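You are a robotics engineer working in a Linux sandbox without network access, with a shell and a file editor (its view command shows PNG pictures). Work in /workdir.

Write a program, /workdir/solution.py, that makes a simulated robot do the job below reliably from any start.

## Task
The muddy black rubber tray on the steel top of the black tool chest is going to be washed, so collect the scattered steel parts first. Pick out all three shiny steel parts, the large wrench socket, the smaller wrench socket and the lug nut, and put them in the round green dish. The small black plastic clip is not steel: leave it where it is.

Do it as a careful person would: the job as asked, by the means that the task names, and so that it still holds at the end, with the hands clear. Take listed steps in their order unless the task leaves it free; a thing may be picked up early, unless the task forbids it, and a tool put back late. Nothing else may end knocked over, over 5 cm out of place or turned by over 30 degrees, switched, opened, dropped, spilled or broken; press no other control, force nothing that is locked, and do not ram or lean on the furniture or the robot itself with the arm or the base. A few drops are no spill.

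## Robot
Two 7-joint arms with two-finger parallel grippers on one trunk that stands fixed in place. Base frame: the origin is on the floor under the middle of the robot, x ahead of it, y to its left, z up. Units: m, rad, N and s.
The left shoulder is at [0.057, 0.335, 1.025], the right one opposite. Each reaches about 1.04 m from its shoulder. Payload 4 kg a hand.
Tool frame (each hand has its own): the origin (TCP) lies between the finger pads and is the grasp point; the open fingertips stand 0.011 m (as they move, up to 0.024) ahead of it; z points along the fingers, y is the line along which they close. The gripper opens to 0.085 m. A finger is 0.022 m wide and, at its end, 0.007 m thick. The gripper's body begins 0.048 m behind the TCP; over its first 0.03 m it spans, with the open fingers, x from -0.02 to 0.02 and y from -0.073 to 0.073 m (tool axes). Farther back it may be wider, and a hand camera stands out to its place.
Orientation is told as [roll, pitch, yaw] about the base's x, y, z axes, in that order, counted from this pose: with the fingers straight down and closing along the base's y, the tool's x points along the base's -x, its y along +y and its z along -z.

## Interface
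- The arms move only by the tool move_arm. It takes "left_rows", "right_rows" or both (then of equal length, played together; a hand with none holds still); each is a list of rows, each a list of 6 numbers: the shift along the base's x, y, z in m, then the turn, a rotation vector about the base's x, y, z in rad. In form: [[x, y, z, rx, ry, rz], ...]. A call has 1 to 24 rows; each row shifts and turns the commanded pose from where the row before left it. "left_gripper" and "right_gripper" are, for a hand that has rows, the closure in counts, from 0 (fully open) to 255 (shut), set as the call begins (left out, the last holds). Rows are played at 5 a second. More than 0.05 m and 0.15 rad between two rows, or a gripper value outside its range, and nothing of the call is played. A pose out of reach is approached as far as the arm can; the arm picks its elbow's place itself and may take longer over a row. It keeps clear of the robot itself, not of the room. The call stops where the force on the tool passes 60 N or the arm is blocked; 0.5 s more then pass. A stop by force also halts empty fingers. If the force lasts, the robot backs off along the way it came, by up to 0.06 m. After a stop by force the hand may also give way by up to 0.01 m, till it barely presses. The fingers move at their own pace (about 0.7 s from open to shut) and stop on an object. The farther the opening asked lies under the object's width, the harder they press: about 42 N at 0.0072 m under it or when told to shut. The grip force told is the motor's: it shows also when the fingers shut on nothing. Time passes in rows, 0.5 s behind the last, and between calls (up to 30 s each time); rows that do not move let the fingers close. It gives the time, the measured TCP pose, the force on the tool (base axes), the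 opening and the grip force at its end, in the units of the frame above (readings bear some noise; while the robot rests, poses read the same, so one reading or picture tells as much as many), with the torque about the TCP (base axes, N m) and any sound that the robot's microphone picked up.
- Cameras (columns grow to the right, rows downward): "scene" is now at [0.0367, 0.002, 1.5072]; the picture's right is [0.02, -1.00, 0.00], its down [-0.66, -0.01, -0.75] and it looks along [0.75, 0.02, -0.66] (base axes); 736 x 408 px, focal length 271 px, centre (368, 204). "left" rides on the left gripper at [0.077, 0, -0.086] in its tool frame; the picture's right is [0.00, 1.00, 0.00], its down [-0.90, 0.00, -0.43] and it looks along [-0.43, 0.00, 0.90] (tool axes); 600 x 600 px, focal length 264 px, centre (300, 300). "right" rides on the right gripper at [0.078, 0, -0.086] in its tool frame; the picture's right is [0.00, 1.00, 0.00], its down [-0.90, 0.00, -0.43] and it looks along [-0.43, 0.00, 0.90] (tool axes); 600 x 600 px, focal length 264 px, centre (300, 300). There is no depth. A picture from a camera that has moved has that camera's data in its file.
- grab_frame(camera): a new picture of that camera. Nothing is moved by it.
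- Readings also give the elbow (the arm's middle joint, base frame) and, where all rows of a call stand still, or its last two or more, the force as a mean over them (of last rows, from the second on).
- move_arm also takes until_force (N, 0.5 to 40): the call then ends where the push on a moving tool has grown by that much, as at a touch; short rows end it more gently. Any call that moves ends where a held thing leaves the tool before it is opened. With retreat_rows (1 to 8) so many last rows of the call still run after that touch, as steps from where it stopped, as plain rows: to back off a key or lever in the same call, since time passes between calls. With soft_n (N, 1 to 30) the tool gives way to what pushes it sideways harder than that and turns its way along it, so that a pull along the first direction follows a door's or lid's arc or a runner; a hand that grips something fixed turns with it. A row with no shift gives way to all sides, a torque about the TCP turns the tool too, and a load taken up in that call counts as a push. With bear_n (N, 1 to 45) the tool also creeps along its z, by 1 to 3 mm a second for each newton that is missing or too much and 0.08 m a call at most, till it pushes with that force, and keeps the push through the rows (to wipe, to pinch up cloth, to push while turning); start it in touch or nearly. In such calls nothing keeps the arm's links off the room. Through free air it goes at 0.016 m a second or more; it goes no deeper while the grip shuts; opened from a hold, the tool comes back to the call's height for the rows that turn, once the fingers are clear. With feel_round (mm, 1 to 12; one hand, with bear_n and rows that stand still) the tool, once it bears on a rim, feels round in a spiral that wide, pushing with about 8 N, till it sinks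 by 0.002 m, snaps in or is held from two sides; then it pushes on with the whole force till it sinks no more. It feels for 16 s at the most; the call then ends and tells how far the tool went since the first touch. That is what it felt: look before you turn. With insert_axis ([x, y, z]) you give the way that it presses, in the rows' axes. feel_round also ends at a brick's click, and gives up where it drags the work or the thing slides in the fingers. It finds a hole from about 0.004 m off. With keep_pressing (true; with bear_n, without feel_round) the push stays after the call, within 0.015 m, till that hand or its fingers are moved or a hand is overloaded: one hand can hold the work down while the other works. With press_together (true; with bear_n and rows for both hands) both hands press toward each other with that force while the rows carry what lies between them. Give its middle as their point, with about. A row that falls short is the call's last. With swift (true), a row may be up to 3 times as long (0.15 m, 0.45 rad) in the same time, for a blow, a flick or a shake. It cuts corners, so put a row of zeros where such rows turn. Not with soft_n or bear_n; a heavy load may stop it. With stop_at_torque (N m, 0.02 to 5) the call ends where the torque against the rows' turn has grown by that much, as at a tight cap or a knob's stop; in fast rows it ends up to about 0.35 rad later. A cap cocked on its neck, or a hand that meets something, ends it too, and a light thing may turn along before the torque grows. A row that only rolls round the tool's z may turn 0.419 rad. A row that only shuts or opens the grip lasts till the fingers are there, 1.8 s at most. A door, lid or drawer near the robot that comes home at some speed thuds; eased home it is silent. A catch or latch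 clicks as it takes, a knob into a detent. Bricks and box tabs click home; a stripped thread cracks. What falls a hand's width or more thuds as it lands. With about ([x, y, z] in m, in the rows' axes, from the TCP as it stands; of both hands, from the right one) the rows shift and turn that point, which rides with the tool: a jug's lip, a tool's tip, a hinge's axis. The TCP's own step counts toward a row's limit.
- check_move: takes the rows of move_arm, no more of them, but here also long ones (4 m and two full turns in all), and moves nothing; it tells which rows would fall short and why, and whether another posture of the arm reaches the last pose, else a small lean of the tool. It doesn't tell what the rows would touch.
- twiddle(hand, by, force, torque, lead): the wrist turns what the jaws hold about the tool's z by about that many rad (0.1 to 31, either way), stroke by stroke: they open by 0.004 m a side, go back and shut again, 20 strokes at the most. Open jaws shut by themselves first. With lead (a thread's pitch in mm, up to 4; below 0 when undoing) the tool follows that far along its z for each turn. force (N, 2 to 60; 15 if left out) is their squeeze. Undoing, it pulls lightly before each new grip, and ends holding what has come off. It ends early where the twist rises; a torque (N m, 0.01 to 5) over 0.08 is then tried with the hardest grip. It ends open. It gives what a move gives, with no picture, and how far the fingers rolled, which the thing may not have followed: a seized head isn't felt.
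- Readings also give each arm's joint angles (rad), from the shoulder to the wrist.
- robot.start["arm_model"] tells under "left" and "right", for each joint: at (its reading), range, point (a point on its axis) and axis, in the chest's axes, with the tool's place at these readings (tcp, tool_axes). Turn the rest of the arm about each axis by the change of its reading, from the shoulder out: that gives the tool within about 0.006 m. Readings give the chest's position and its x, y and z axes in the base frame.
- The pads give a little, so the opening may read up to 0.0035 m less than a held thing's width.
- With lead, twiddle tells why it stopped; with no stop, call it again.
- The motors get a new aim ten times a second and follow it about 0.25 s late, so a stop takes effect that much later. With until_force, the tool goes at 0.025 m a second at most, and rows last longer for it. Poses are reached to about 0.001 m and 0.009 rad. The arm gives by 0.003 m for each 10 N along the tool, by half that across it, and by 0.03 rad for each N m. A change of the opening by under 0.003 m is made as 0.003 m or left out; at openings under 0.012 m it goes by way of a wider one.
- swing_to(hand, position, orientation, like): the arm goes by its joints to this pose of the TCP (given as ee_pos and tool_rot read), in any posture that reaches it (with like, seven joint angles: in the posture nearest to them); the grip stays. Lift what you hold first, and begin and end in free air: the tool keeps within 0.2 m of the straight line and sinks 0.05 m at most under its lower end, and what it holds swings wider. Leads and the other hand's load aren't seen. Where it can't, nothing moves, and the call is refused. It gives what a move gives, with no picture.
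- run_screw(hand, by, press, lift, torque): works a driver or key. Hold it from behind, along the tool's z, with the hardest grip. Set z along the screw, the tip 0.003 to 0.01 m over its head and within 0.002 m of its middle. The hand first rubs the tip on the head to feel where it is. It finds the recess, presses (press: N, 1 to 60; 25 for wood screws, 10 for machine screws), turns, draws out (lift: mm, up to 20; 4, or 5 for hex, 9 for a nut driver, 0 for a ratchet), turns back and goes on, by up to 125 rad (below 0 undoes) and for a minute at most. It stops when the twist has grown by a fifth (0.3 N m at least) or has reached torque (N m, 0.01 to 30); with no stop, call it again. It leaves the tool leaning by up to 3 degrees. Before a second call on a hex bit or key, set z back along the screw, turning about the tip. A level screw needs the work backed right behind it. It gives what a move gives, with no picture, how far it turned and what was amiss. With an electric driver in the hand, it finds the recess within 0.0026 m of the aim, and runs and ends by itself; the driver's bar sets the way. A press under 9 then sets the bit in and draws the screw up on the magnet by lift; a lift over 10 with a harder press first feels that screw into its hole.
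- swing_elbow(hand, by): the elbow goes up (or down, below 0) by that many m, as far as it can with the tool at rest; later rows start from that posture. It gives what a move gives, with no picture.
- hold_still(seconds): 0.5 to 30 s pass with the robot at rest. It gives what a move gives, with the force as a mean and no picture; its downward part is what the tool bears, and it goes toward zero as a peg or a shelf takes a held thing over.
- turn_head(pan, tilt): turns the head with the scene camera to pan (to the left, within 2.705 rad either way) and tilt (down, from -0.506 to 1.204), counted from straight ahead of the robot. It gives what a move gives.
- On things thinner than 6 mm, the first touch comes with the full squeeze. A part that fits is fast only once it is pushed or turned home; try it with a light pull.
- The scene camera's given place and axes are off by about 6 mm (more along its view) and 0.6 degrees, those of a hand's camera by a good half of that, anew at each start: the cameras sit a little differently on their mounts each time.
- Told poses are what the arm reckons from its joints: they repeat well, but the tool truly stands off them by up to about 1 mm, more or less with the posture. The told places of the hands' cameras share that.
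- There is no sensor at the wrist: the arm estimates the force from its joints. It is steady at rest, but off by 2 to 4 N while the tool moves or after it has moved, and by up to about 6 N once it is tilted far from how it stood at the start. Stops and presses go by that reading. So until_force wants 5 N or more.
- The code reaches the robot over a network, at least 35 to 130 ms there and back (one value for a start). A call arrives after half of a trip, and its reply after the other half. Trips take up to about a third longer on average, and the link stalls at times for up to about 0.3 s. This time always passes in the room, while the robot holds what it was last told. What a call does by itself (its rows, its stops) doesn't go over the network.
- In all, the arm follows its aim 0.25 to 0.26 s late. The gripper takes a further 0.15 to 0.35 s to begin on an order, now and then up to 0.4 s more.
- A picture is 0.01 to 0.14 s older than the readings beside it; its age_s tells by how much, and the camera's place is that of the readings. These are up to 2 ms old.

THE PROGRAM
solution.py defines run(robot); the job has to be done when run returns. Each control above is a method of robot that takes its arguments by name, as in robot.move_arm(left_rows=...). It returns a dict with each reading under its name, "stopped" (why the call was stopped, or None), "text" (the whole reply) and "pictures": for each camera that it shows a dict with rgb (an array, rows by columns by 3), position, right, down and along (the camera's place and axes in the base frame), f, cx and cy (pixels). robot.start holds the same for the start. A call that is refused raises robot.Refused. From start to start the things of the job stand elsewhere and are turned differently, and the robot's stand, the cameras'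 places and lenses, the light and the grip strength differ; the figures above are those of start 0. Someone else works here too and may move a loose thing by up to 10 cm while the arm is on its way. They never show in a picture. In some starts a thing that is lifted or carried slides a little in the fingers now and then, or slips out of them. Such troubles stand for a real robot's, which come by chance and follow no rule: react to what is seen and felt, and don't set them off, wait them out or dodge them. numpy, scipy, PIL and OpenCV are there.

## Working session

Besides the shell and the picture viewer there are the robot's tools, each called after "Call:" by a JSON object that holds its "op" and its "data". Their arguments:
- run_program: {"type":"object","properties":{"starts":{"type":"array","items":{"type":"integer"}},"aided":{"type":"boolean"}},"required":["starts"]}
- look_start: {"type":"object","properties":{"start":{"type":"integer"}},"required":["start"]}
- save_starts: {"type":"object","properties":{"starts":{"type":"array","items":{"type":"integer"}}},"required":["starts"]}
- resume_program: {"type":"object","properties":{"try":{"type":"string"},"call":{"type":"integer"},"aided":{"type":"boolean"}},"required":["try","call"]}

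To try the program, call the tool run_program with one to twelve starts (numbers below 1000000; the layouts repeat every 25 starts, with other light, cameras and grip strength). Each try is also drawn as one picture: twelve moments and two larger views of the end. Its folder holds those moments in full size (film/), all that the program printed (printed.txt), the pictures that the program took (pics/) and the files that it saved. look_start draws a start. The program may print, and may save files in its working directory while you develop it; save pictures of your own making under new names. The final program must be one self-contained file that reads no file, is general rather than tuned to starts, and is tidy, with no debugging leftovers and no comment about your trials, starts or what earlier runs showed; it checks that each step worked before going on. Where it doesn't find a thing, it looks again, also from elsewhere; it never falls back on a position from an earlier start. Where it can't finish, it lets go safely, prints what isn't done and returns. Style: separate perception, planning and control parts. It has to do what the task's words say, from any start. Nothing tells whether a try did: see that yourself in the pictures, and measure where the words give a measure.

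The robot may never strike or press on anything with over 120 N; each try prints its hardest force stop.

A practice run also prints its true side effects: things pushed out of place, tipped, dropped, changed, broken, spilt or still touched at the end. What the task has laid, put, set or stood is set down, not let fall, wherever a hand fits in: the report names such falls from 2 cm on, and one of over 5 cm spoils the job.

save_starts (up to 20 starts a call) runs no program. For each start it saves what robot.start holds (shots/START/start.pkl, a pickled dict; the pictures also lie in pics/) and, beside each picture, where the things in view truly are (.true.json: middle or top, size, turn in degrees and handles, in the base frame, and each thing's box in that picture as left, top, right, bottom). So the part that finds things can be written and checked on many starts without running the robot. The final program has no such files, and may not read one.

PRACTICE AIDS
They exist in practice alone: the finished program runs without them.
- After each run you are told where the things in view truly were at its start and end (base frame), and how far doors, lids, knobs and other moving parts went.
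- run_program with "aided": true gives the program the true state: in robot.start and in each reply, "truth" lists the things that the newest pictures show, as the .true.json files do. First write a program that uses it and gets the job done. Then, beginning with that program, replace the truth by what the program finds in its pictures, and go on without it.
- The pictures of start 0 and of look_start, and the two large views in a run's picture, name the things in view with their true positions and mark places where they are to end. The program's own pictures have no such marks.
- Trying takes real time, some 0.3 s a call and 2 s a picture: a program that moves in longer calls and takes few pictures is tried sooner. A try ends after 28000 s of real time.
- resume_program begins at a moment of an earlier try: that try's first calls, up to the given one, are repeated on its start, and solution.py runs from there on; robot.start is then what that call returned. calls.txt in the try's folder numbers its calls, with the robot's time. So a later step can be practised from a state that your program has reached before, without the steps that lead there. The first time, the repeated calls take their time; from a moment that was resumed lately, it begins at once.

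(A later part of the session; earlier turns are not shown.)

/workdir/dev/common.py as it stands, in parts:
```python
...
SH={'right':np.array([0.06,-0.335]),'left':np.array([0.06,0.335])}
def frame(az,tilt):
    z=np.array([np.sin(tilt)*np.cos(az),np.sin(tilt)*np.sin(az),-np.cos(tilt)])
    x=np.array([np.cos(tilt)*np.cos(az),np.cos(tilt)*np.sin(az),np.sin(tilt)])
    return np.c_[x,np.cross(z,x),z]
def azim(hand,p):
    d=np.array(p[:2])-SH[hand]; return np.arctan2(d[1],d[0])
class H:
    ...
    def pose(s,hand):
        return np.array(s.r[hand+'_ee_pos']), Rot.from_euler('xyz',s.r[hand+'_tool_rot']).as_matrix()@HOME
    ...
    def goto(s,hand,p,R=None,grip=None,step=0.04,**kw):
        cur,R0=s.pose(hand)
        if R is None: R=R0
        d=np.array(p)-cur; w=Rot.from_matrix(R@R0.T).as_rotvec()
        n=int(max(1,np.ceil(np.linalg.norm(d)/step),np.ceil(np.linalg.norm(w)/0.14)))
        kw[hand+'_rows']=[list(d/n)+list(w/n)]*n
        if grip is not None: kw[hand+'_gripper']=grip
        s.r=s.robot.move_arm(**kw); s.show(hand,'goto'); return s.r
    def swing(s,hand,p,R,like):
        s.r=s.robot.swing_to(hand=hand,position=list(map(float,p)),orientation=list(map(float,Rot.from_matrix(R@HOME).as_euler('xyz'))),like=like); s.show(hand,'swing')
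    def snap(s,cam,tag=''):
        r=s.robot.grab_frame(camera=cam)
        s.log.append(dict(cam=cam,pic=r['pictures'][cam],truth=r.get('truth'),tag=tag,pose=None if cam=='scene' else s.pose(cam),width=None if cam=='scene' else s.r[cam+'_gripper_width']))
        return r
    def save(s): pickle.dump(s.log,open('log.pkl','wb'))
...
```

View /workdir/a.png

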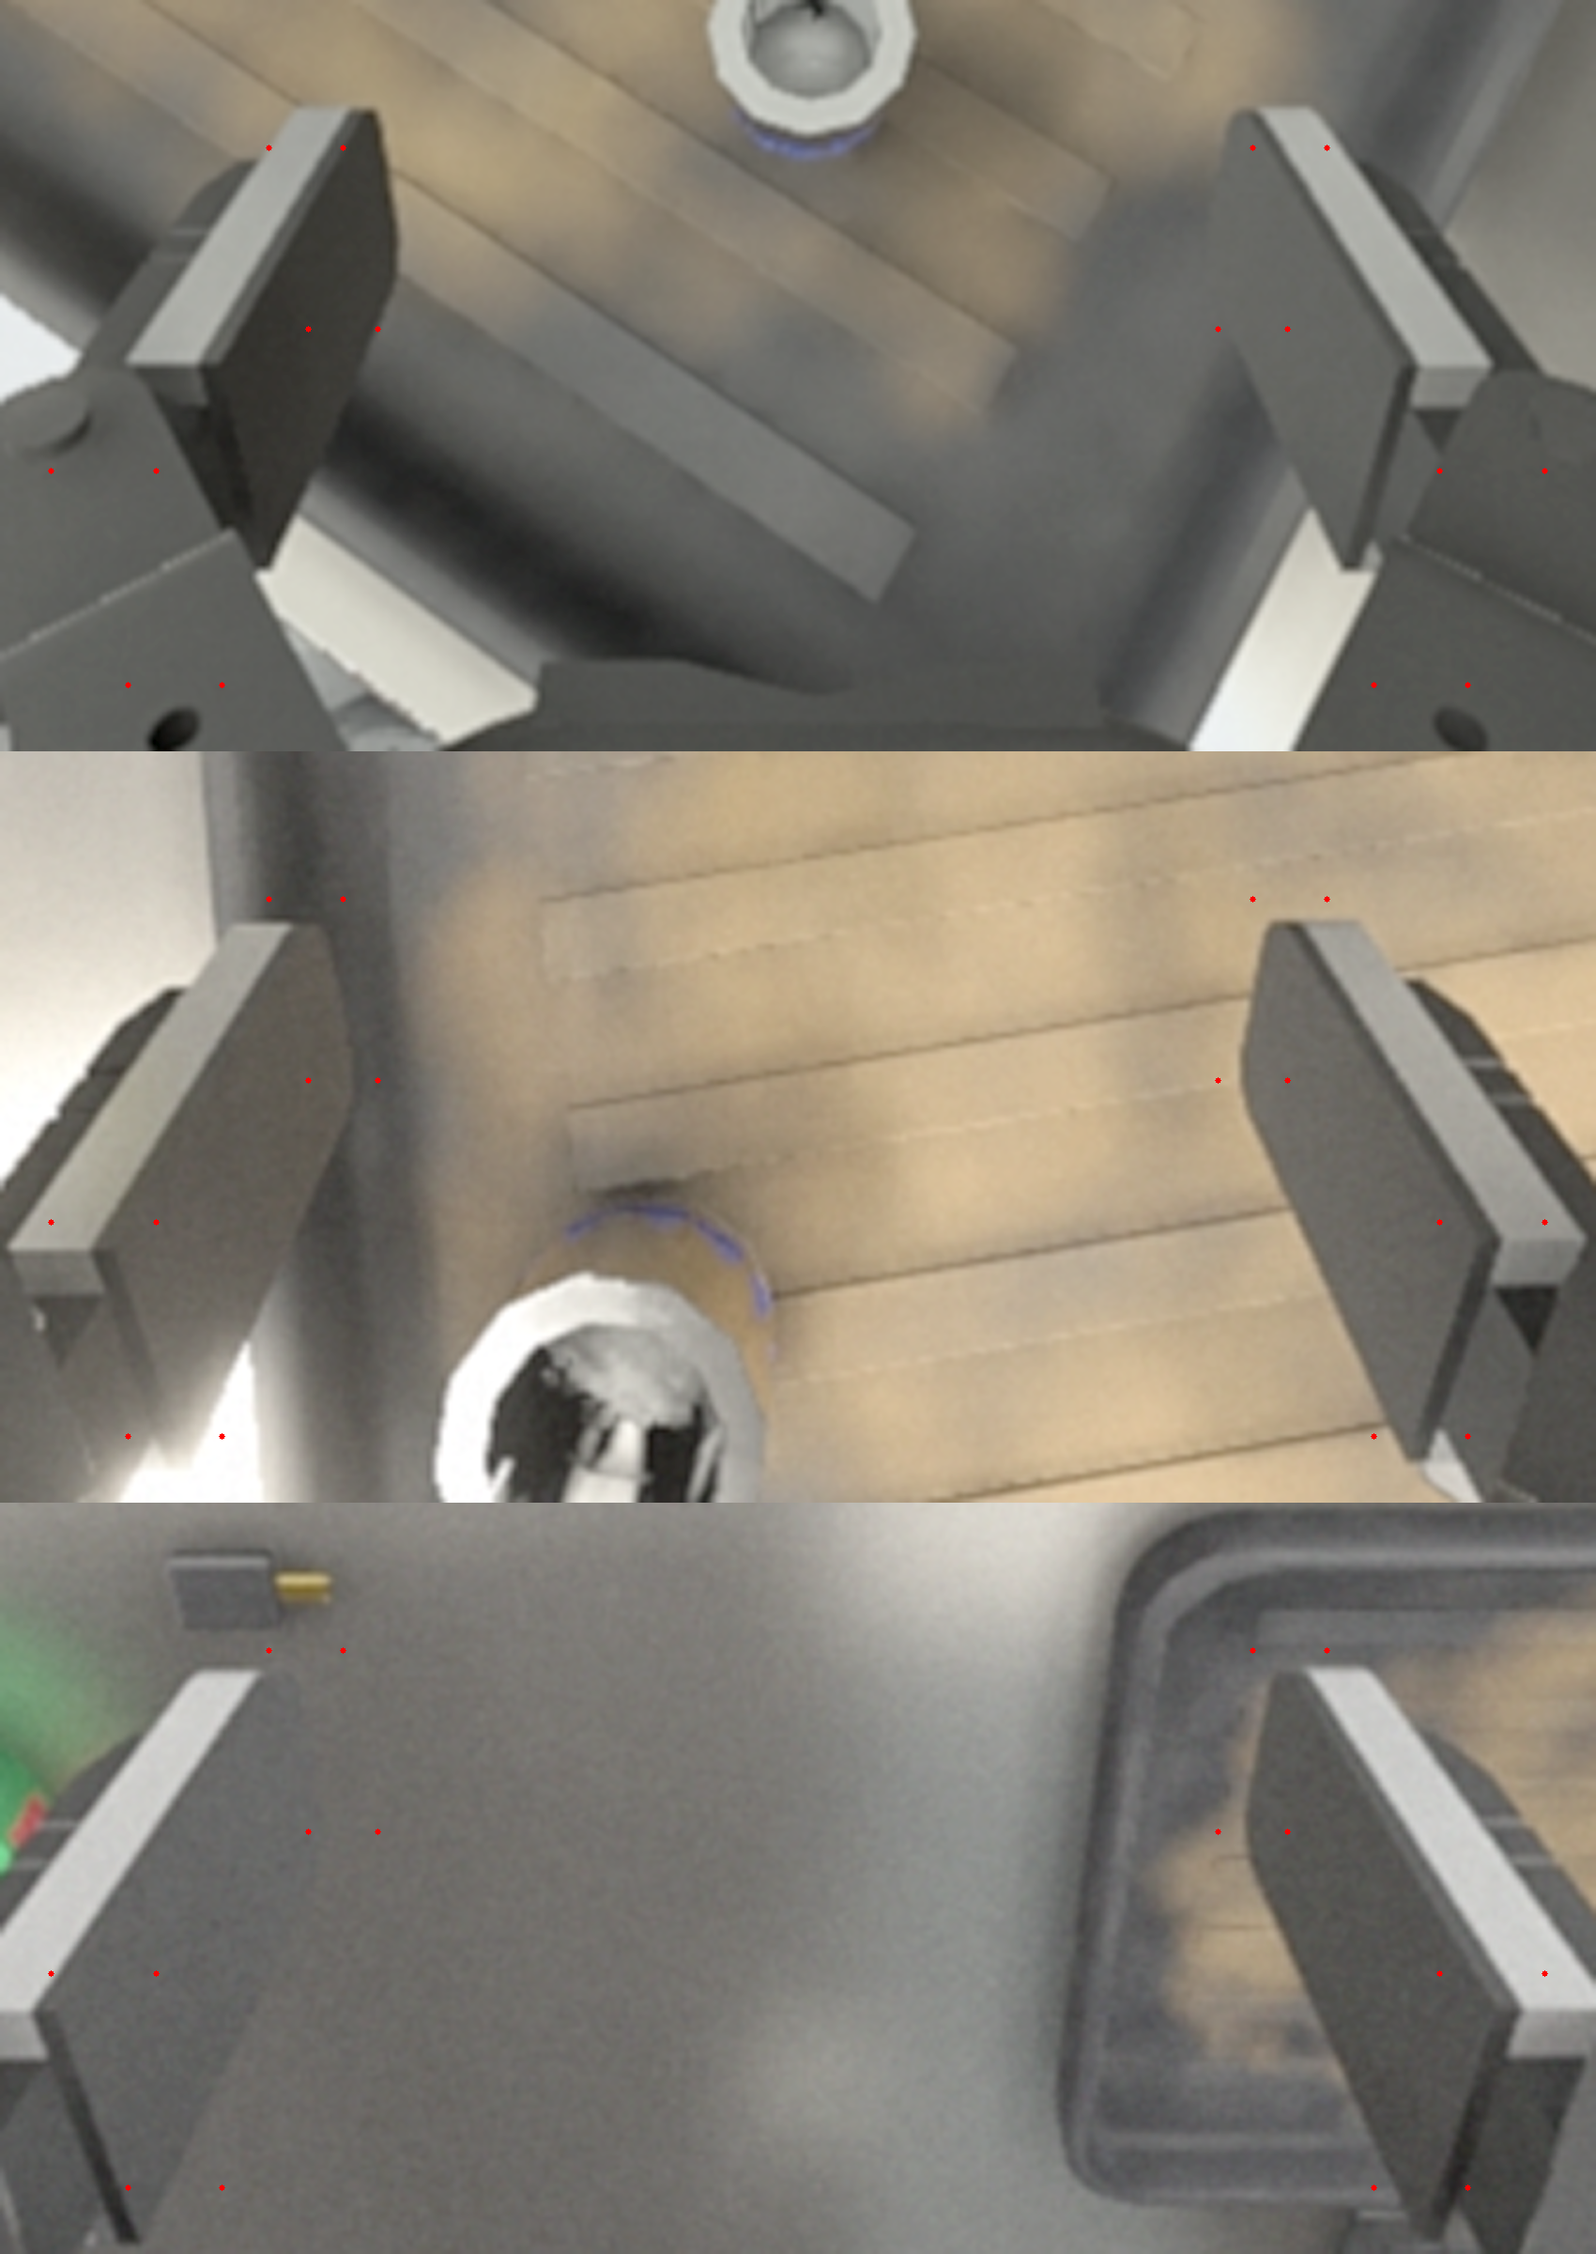

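```bash
cd /workdir; cat > dev/cal.py <<'EOF'
import cv2,numpy as np,pickle
from scipy.ndimage import map_coordinates
from scipy.optimize import minimize
HOME=np.diag([-1.,1,-1])
def model(g):
    xs,yi,yo,zt,zb=g
    P=[];Q=[]
    for sg in (-1,1):
        def edge(a,b,n,inward):
            for t in np.linspace(0.1,0.9,n):
                p=np.array(a)*(1-t)+np.array(b)*t; P.append(p); Q.append(np.array(b)-a)
        c=[(xs,sg*yi,zb),(xs,sg*yi,zt),(xs,sg*yo,zt),(xs,sg*yo,zb)]
        if sg<0: c=c[::-1]
        for k in range(4):
            a,b=c[k],c[(k+1)%4]
            edge(a,b,12 if a[2]!=b[2] else 6,0)
    return np.array(P),np.array(Q)
def prep(rgb,s):
    g=np.log(cv2.GaussianBlur(rgb.astype(np.float32).mean(2),(0,0),s)+10)
    return cv2.Sobel(g,cv2.CV_32F,1,0)/8,cv2.Sobel(g,cv2.CV_32F,0,1)/8
def score(G,P,Q,R,c,offs,f=263.5):
    C=(P-c)@R.T
    def pr(C): return 299.5+f*C[...,:2]/C[...,2:]
    t=pr(C+1e-3*Q@R.T)-pr(C); t/=np.linalg.norm(t,axis=1)[:,None]; n=np.c_[-t[:,1],t[:,0]]
    u=pr(C[None]-offs[:,None]); co=[u[...,1],u[...,0]]
    e=map_coordinates(G[0],co,order=1)*n[:,0]+map_coordinates(G[1],co,order=1)*n[:,1]
    tip=P[:,2]>P[:,2].max()-1e-6
    e[:,tip]=np.abs(e[:,tip])
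    return (np.sign(e)*np.sqrt(np.abs(e)+0.003)).mean(1)
def calib(rgb,R,c,g):
    P,Q=model(g)
    G=prep(rgb,2.0)
    a=np.arange(-0.014,0.0141,0.001); b=np.arange(-0.03,0.0301,0.002)
    offs=np.stack(np.meshgrid(a,a,b),-1).reshape(-1,3)
    s=score(G,P,Q,R,c,offs); o=offs[s.argmax()]
    G=prep(rgb,0.8)
    r=minimize(lambda x:-score(G,P,Q,R,c,x[None]*1e-3)[0],o*1e3,method='Nelder-Mead',options=dict(initial_simplex=o*1e3+np.r_[np.zeros((1,3)),np.eye(3)*0.7],xatol=0.01))
    return r.x*1e-3,-r.fun,G
if __name__=='__main__':
    g=np.array([0.011,0.0445,0.0505,0.011,-0.0265]); D=[]
    for s in range(12):
        d=pickle.load(open(f'shots/{s}/start.pkl','rb'))
        for h in ['left','right']:
            p=d['pictures'][h]; R=np.array([p['right'],p['down'],p['along']])@HOME; c=HOME.T@(p['position']-d[h+'_ee_pos'])
            o,sc,G=calib(p['rgb'],R,c,g); print(s,h,np.round(c,4),np.round(o*1e3,1),round(sc,3)); D.append([G,R,c,o,p['rgb']])
    O=np.array([d[3] for d in D]); print(O.mean(0),O.std(0))
    T=[]
    for G,R,c,o,rgb in D:
        P,Q=model(g); C=(P-c)@R.T-o; u=299.5+263.5*C[:,:2]/C[:,2:]
        im=cv2.resize(rgb[310:440,110:490,::-1],None,fx=1.5,fy=1.5)
        for x in u: cv2.circle(im,tuple(np.int32((x-[110,310]+.5)*1.5)),1,(0,0,255),-1)
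        T.append(im)
    cv2.imwrite('a.png',np.vstack([np.hstack(T[i:i+3]) for i in range(0,24,3)]))
EOF
time python dev/cal.py
```

```text
0 left [ 0.077   0.0007 -0.0855] [-0.7 -1.3  5.6] 0.458
0 right [ 0.0777 -0.0004 -0.0857] [-0.3  3.6 -6.4] 0.485
1 left [ 0.0762 -0.0008 -0.0857] [ 2.4 -0.6 -6.3] 0.475
1 right [ 0.077   0.0009 -0.0858] [ 4.2 -3.4  4.5] 0.432
2 left [ 0.0771 -0.0007 -0.086 ] [ 2.6  1.5 -5. ] 0.408
2 right [ 0.0765  0.0003 -0.0858] [-0.1 -4.9 -0.6] 0.417
3 left [ 0.0764  0.0002 -0.0859] [ 0.8 -0.6  3.4] 0.41
3 right [ 0.0771 -0.0003 -0.0862] [ 1.7 -0.5 10.6] 0.464
4 left [ 0.0772 -0.0004 -0.0855] [1.3 0.1 3.5] 0.405
4 right [ 0.0761  0.0003 -0.0861] [-0.1 -1.1 -1.4] 0.459
5 left [ 0.0771  0.0006 -0.0855] [-0.1  2.3  2.4] 0.406
5 right [ 0.0767 -0.0004 -0.0862] [-4.4 -2.7  5.8] 0.474
6 left [ 0.0773 -0.0006 -0.0856] [ 0.4  2.  -1.7] 0.405
6 right [ 0.0768  0.0005 -0.0861] [ 0.7 -4.6  6.1] 0.443
7 left [ 0.0769  0.0009 -0.0855] [-3.4 -0.9  2.1] 0.43
7 right [ 0.0774 -0.0004 -0.086 ] [ 0.2 -1.7 -7.6] 0.458
8 left [ 0.0773  0.0005 -0.0854] [ 0.7 -0.4  3. ] 0.457
8 right [ 0.0763 -0.0005 -0.0861] [-0.9 -3.9  0.2] 0.464
9 left [ 0.0761  0.     -0.086 ] [ 1.4  1.  -2.2] 0.421
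9 right [ 0.0784 -0.0002 -0.0854] [-4.   3.5  9.8] 0.467
10 left [ 0.0769  0.0007 -0.0858] [-3.7 -3.5 -2.2] 0.435
10 right [ 0.0767 -0.0003 -0.0857] [-0.1 -2.7 -0.3] 0.484
11 left [ 0.0767 -0.0006 -0.0857] [ 0.9 -1.9  6.2] 0.483
11 right [ 0.0769  0.0004 -0.0864] [-0.4 -1.8  1.7] 0.45
[-4.12528044e-05 -9.35321079e-04  1.31606014e-03] [0.00205826 0.00232815 0.00479717]
real	0m4.683s
user	0m4.295s
sys	0m0.471s
```

View /workdir/a.png

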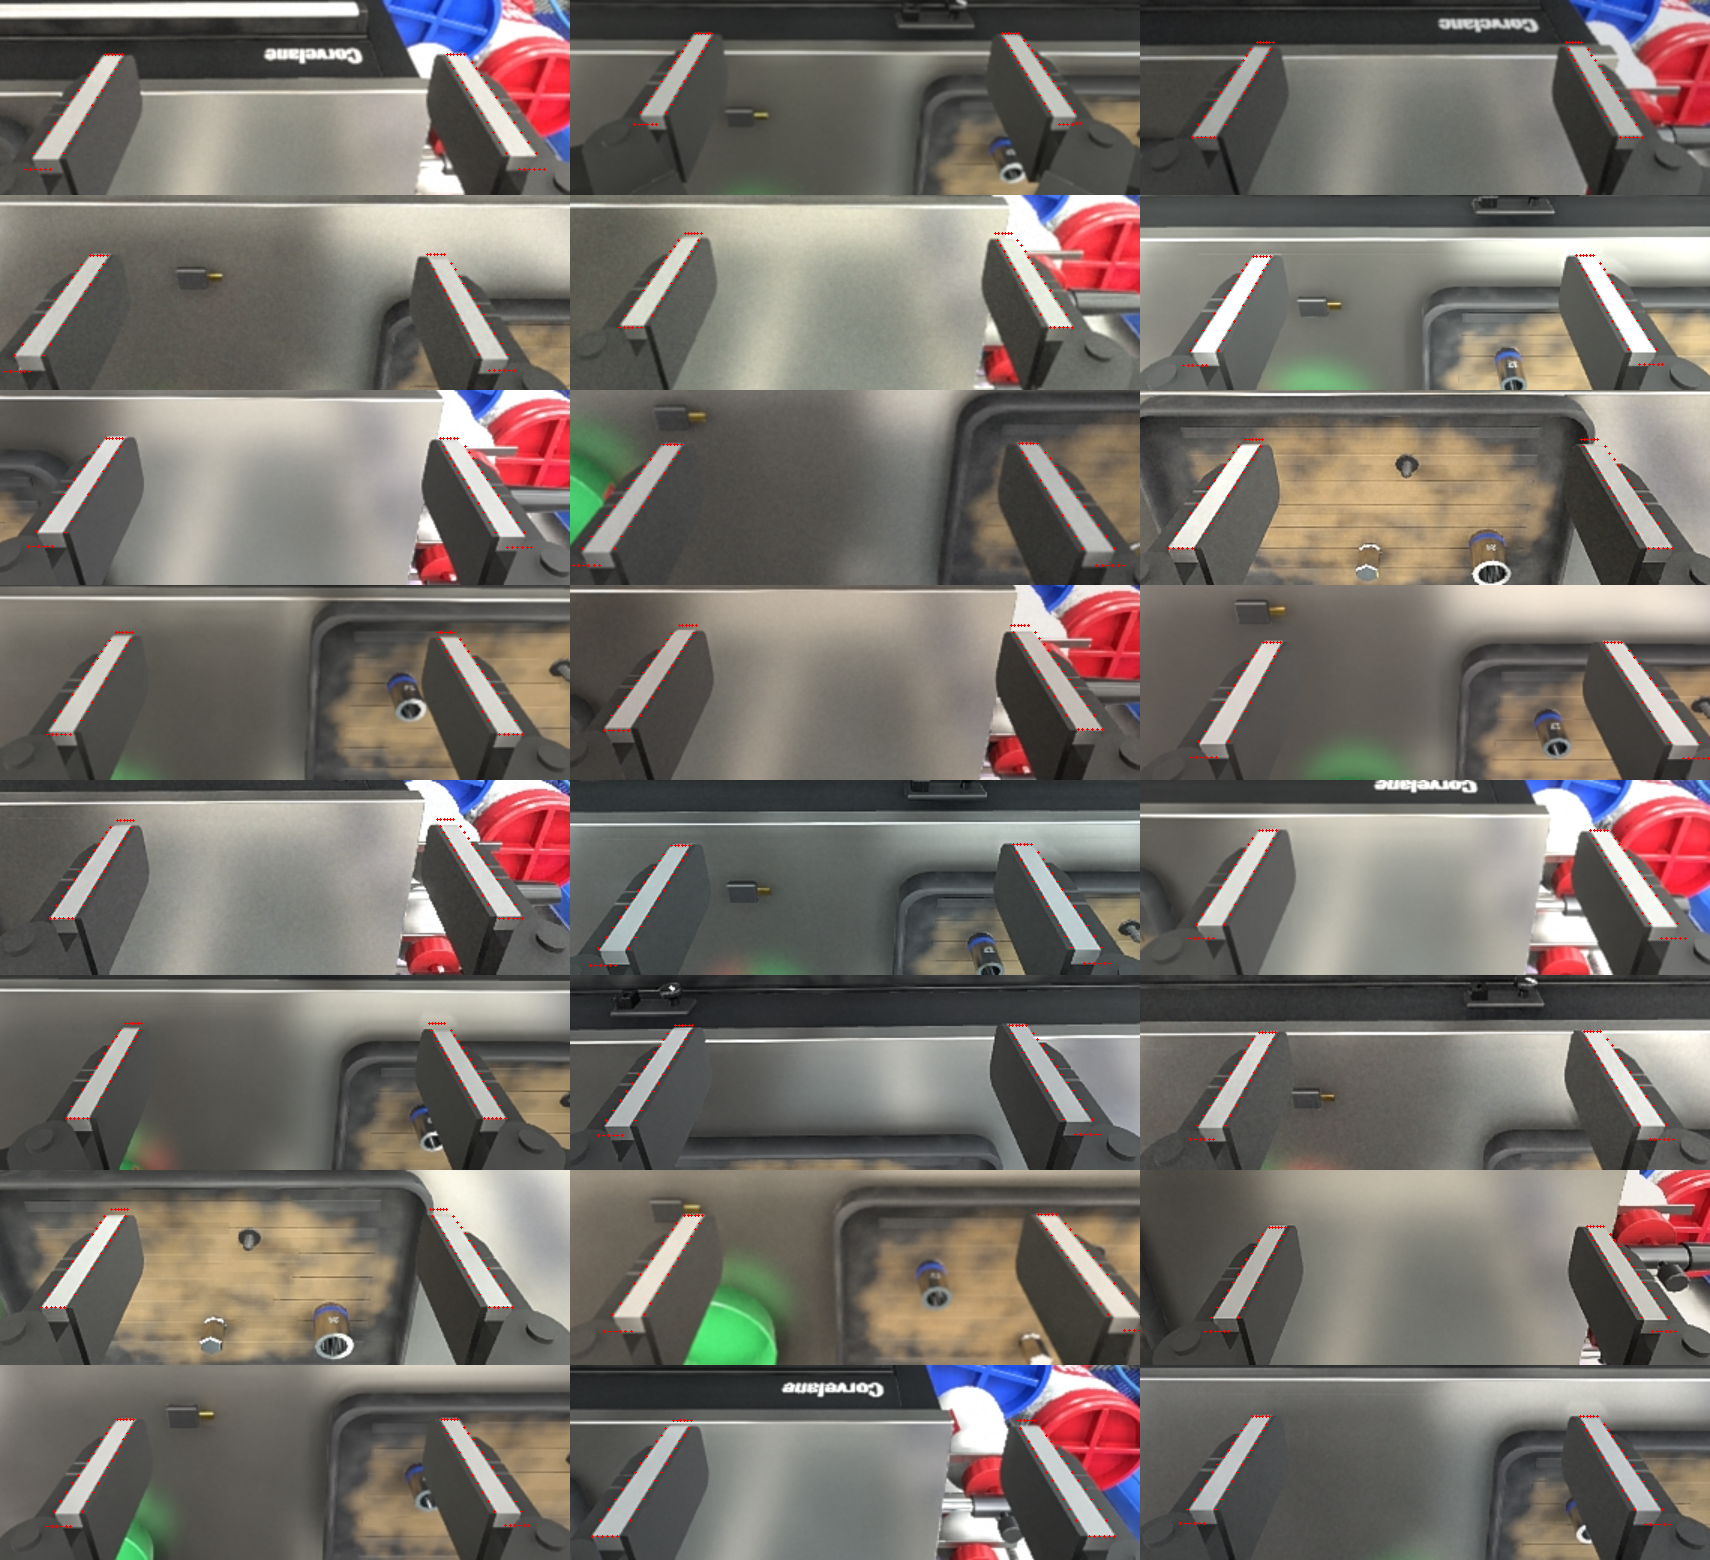

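```bash
cd /workdir; cat > dev/cal2.py <<'EOF'
import sys; sys.path.insert(0,'dev')
from cal import *
S=[]
for s in range(12):
    d=pickle.load(open(f'shots/{s}/start.pkl','rb'))
    for h in ['left','right']:
        p=d['pictures'][h]; R=np.array([p['right'],p['down'],p['along']])@HOME; c=HOME.T@(p['position']-d[h+'_ee_pos'])
        S.append((p['rgb'],R,c))
g=np.array([0.011,0.0442,0.0500,0.011,-0.024])
for it in range(4):
    F=[calib(rgb,R,c,g) for rgb,R,c in S]
    O=np.array([f[0] for f in F]); print(g,np.mean([f[1] for f in F]),O.mean(0)*1e3,O.std(0)*1e3)
    def cost(x):
        gg=g.copy(); gg[[2,4]]+=x*1e-3; P,Q=model(gg)
        return -np.mean([score(f[2],P,Q,R,c,f[0][None])[0] for f,(rgb,R,c) in zip(F,S)])
    r=minimize(cost,np.zeros(2),method='Nelder-Mead',options=dict(initial_simplex=np.r_[np.zeros((1,2)),np.eye(2)*0.5]))
    g[[2,4]]+=r.x*1e-3
print(np.round(O*1e3,1))
T=[]
for (o,sc,G),(rgb,R,c) in list(zip(F,S))[:8]:
    P,Q=model(g); C=(P-c)@R.T-o; u=299.5+263.5*C[:,:2]/C[:,2:]
    im=cv2.resize(rgb[320:430,120:480,::-1],None,fx=2.5,fy=2.5)
    for x in u: cv2.circle(im,tuple(np.int32((x-[120,320]+.5)*2.5)),1,(0,0,255),-1)
    T.append(im)
cv2.imwrite('a.png',np.vstack([np.hstack(T[i:i+2]) for i in range(0,8,2)]))
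EOF
python dev/cal2.py
```

```text
[ 0.011   0.0442  0.05    0.011  -0.024 ] 0.48881872995720865 [-0.04257861 -0.93182983  2.5901665 ] [2.05081142 2.09945675 4.37049478]
[ 0.011       0.0442      0.04983477  0.011      -0.0239965 ] 0.49716582526360287 [-0.04287308 -0.87926841  2.77442657] [2.04448487 2.09583693 4.34001676]
[ 0.011       0.0442      0.04974133  0.011      -0.02399355] 0.4999560412388843 [-0.04420599 -0.84956077  2.87249838] [2.03749496 2.0937402  4.33290992]
[ 0.011       0.0442      0.04969883  0.011      -0.02397786] 0.5008672316423584 [-0.04507822 -0.84295227  2.92488763] [2.03482817 2.09258818 4.32980438]
[[-0.7 -0.8  6.5]
 [-0.3  3.7 -5. ]
 [ 2.3 -1.  -3.1]
 [ 4.1 -2.8  5.1]
 [ 2.6  0.8 -1.8]
 [-0.2 -4.3 -0.2]
 [ 0.8 -0.1  4. ]
 [ 1.7 -0.  11.2]
 [ 1.3 -0.6  6.7]
 [-0.1 -1.6  1.8]
 [-0.1  1.6  5.8]
 [-4.4 -2.   6.3]
 [ 0.4  1.3  1.5]
 [ 0.6 -3.9  6.6]
 [-3.5 -0.4  2.7]
 [ 0.2 -2.5 -4. ]
 [ 0.7 -0.1  4.1]
 [-0.9 -3.3  0.6]
 [ 1.4  0.2  1.3]
 [-3.9  4.1 10.2]
 [-3.6 -2.7 -1.9]
 [-0.1 -2.1  0.2]
 [ 0.9 -2.4  9.3]
 [-0.4 -1.1  2. ]]
```

View /workdir/a.png

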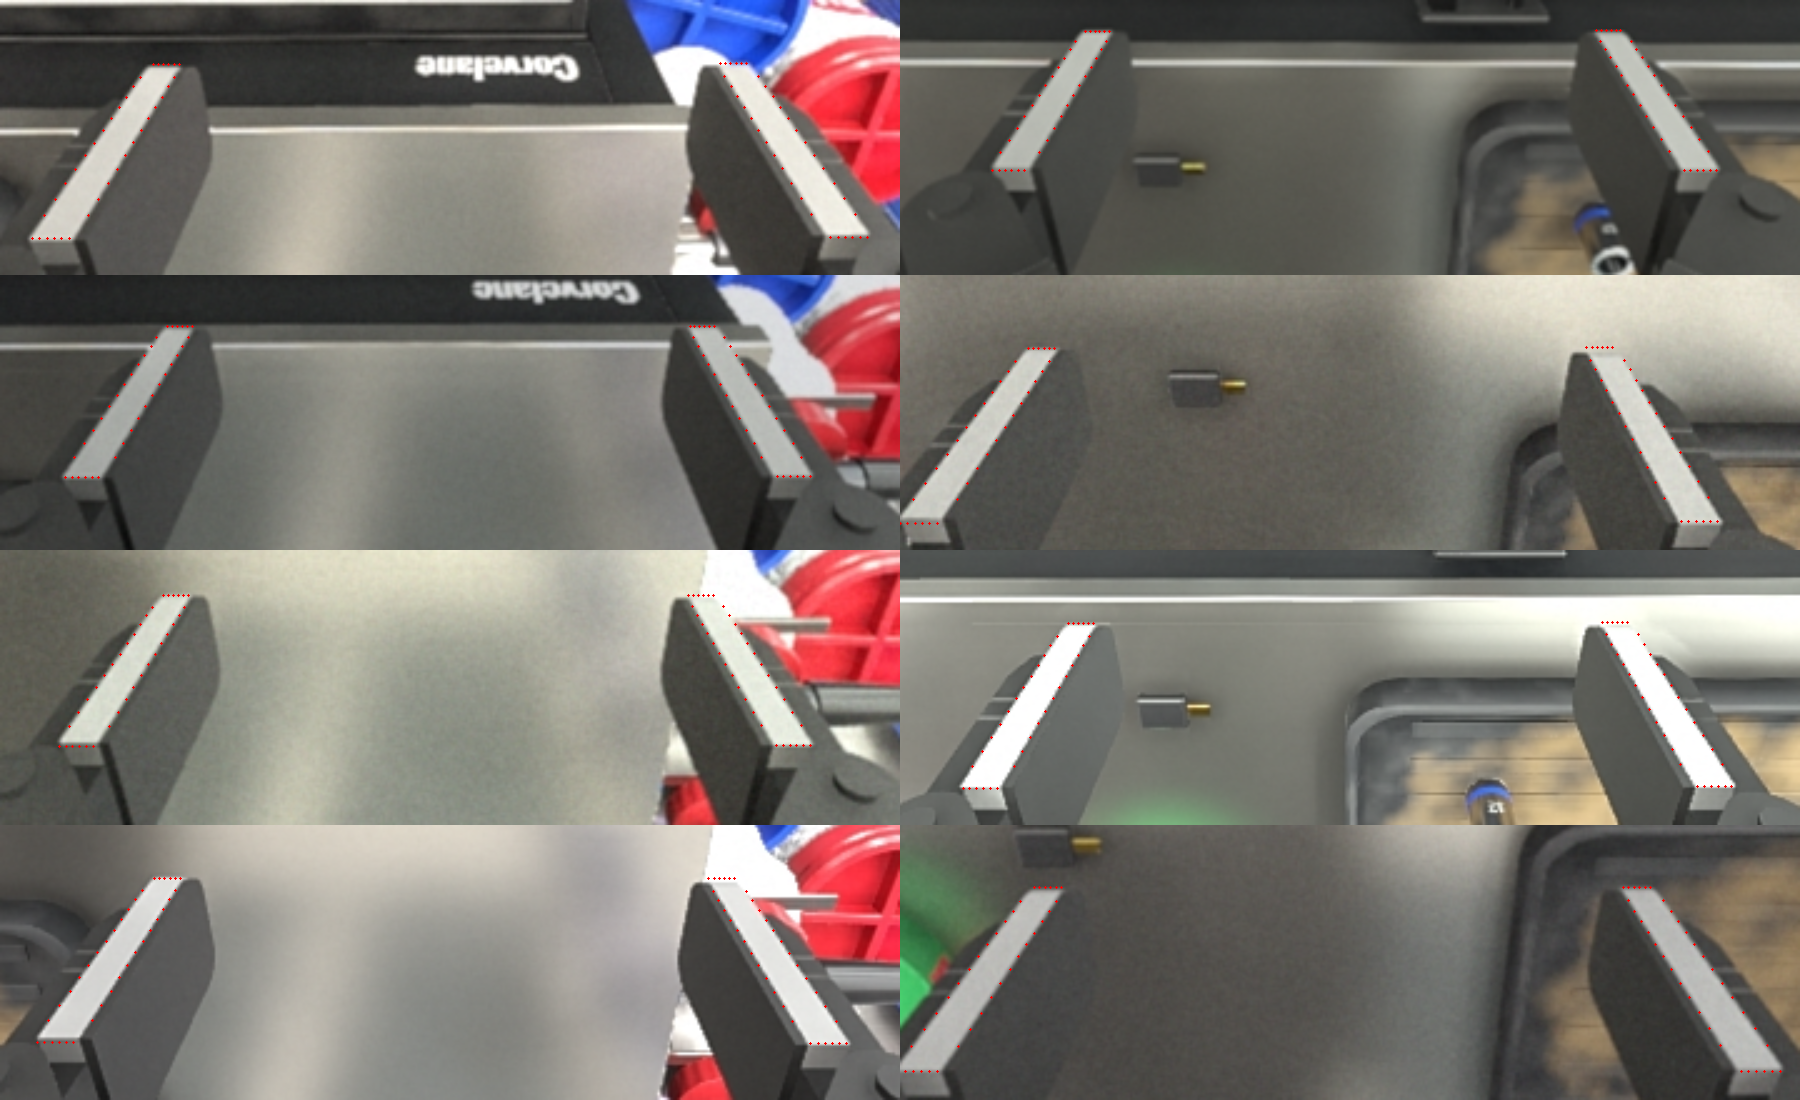

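```bash
cd /workdir; cat > dev/aided.py <<'EOF'
def run(robot):
    h=H(robot); rad=np.radians
    for c in ('left','right'): h.log.append(dict(cam=c,pic=robot.start['pictures'][c],truth=robot.start['truth'],tag='start',pose=h.pose(c),width=0.0853))
    PARK={'right':([0.42,-0.55,1.25],frame(-0.5,rad(35))),'left':([0.42,0.55,1.25],frame(0.5,rad(35)))}
    for hand in PARK: h.swing(hand,*PARK[hand],[-0.5,0.2,0,1.2,0,1.2,0])
    h.r=robot.turn_head(pan=0.0,tilt=0.65)
    known={}
    def look(cam,tag):
        if cam!='scene': h.r=robot.hold_still(seconds=0.5)
        for t in h.snap(cam,tag)['truth']:
            n=t['name']
            if n=='socket': n='big' if max(t['size'])>0.039 else 'small'
            if n in('big','small','lug nut','detergent dish','trim clip'):
                if n in known and np.linalg.norm(np.array(t['centre'])-known[n]['centre'])>0.002: print('   ',tag,n,t['centre'],t['tilt'],t['foot_top_z'],'rel',np.round(h.pose(cam)[1].T@(np.array(t['centre'])-h.pose(cam)[0]),4) if cam!='scene' else '')
                known[n]=t
    look('scene','scene')
    P=lambda n:np.array(known[n]['centre'])
    def reach(hand,p,tilt):
        R=frame(azim(hand,p),tilt); w=np.array([p[0],p[1],1.11])-0.3095*R[:,2]
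        return np.linalg.norm(w-[*SH[hand],1.025])<0.722
    def tilt_for(hand,*ps):
        for t in (35,40,45):
            if all(reach(hand,p,rad(t)) for p in ps): return rad(t)
    def over(hand,p,z,tilt,back=0,side=0,**kw):
        az=azim(hand,p); u=np.array([np.cos(az),np.sin(az)]); v=np.array([-u[1],u[0]])
        return h.goto(hand,list(p[:2]-back*u+side*v)+[z],frame(az,tilt),**kw)
    mid=P('lug nut')-[0.05,0,0]
    for back,side in ((0.10,-0.06),(0.06,0.06)):
        az=azim('right',mid); u=np.array([np.cos(az),np.sin(az)]); v=np.array([-u[1],u[0]])
        h.goto('right',list(mid[:2]-back*u+side*v)+[1.17],frame(az,rad(40))); look('right','survey')
    def pick(hand,n,tilt):
        for k in range(4):
            p=P(n); over(hand,p,1.105,tilt,0.02,grip=0); look(hand,'hover '+n)
            if np.linalg.norm(P(n)-p)<0.004: break
        foot=known[n]['foot_top_z'][0]
        over(hand,p,1.10,tilt,0.012*np.sin(tilt))
        over(hand,p,foot+0.021+0.012*np.cos(tilt),tilt,0.012*np.sin(tilt),until_force=10,step=0.02); look(hand,'down '+n)
        h.goto(hand,h.pose(hand)[0],grip=255); look(hand,'gripped '+n)
        h.goto(hand,h.pose(hand)[0]+[0,0,1.066-foot],step=0.015); look(hand,'lifted '+n)
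        return h.r[hand+'_gripper_width']
    def held(hand): return h.r[hand+'_gripper_width']>0.012
    def place(hand,n,target,tilt,floor):
        z=h.pose(hand)[0][2]
        p=target(); over(hand,p,z,tilt,0.012*np.sin(tilt),step=0.025); look(hand,'carried '+n)
        if not held(hand): return False
        p=target(); over(hand,p,z,tilt,0.012*np.sin(tilt),step=0.025)
        if not held(hand): return False
        over(hand,p,floor+0.021+0.012*np.cos(tilt)-0.004,tilt,0.012*np.sin(tilt),until_force=6,step=0.01); look(hand,'set '+n)
        w=h.r[hand+'_gripper_width']
        h.goto(hand,h.pose(hand)[0],grip=int(255*(1-(w+0.012)/0.085))); look(hand,'opened '+n)
        h.goto(hand,h.pose(hand)[0]+[0,0,0.06],step=0.02)
        over(hand,p,1.11,tilt,0.04,grip=0); look(hand,'after '+n)
        return True
    slots={'small':(0.020,-0.019),'lug nut':(0.022,0.021),'big':(-0.022,0)}
    for n in ('small','lug nut','big'):
        def target():
            d=P('detergent dish'); az=azim('right',d); a,b=slots[n]
            return d+[a*np.cos(az)-b*np.sin(az),a*np.sin(az)+b*np.cos(az),0]
        for attempt in range(4):
            tilt=tilt_for('right',P(n),P('detergent dish'))
            if tilt is None:
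                print('RELAY')
                h.goto('right',[0.5,-0.35,1.15],frame(0,rad(35)))
                pick('left',n,rad(40))
                if held('left'): place('left',n,lambda:mid+[0,-0.07,0],rad(40),1.023)
                h.goto('left',h.pose('left')[0]+[0,0,0.04],grip=0); h.goto('left',*PARK['left']); continue
            pick('right',n,tilt)
            if held('right') and place('right',n,target,tilt,1.019): break
            print('LOST',n)
            h.goto('right',h.pose('right')[0]+[-0.03,0,0.06],grip=0); look('right','lost '+n)
    h.goto('right',*PARK['right']); look('scene','end')
    h.save()
EOF
cat dev/common.py dev/aided.py > solution.py
```

```text
(no output)
```

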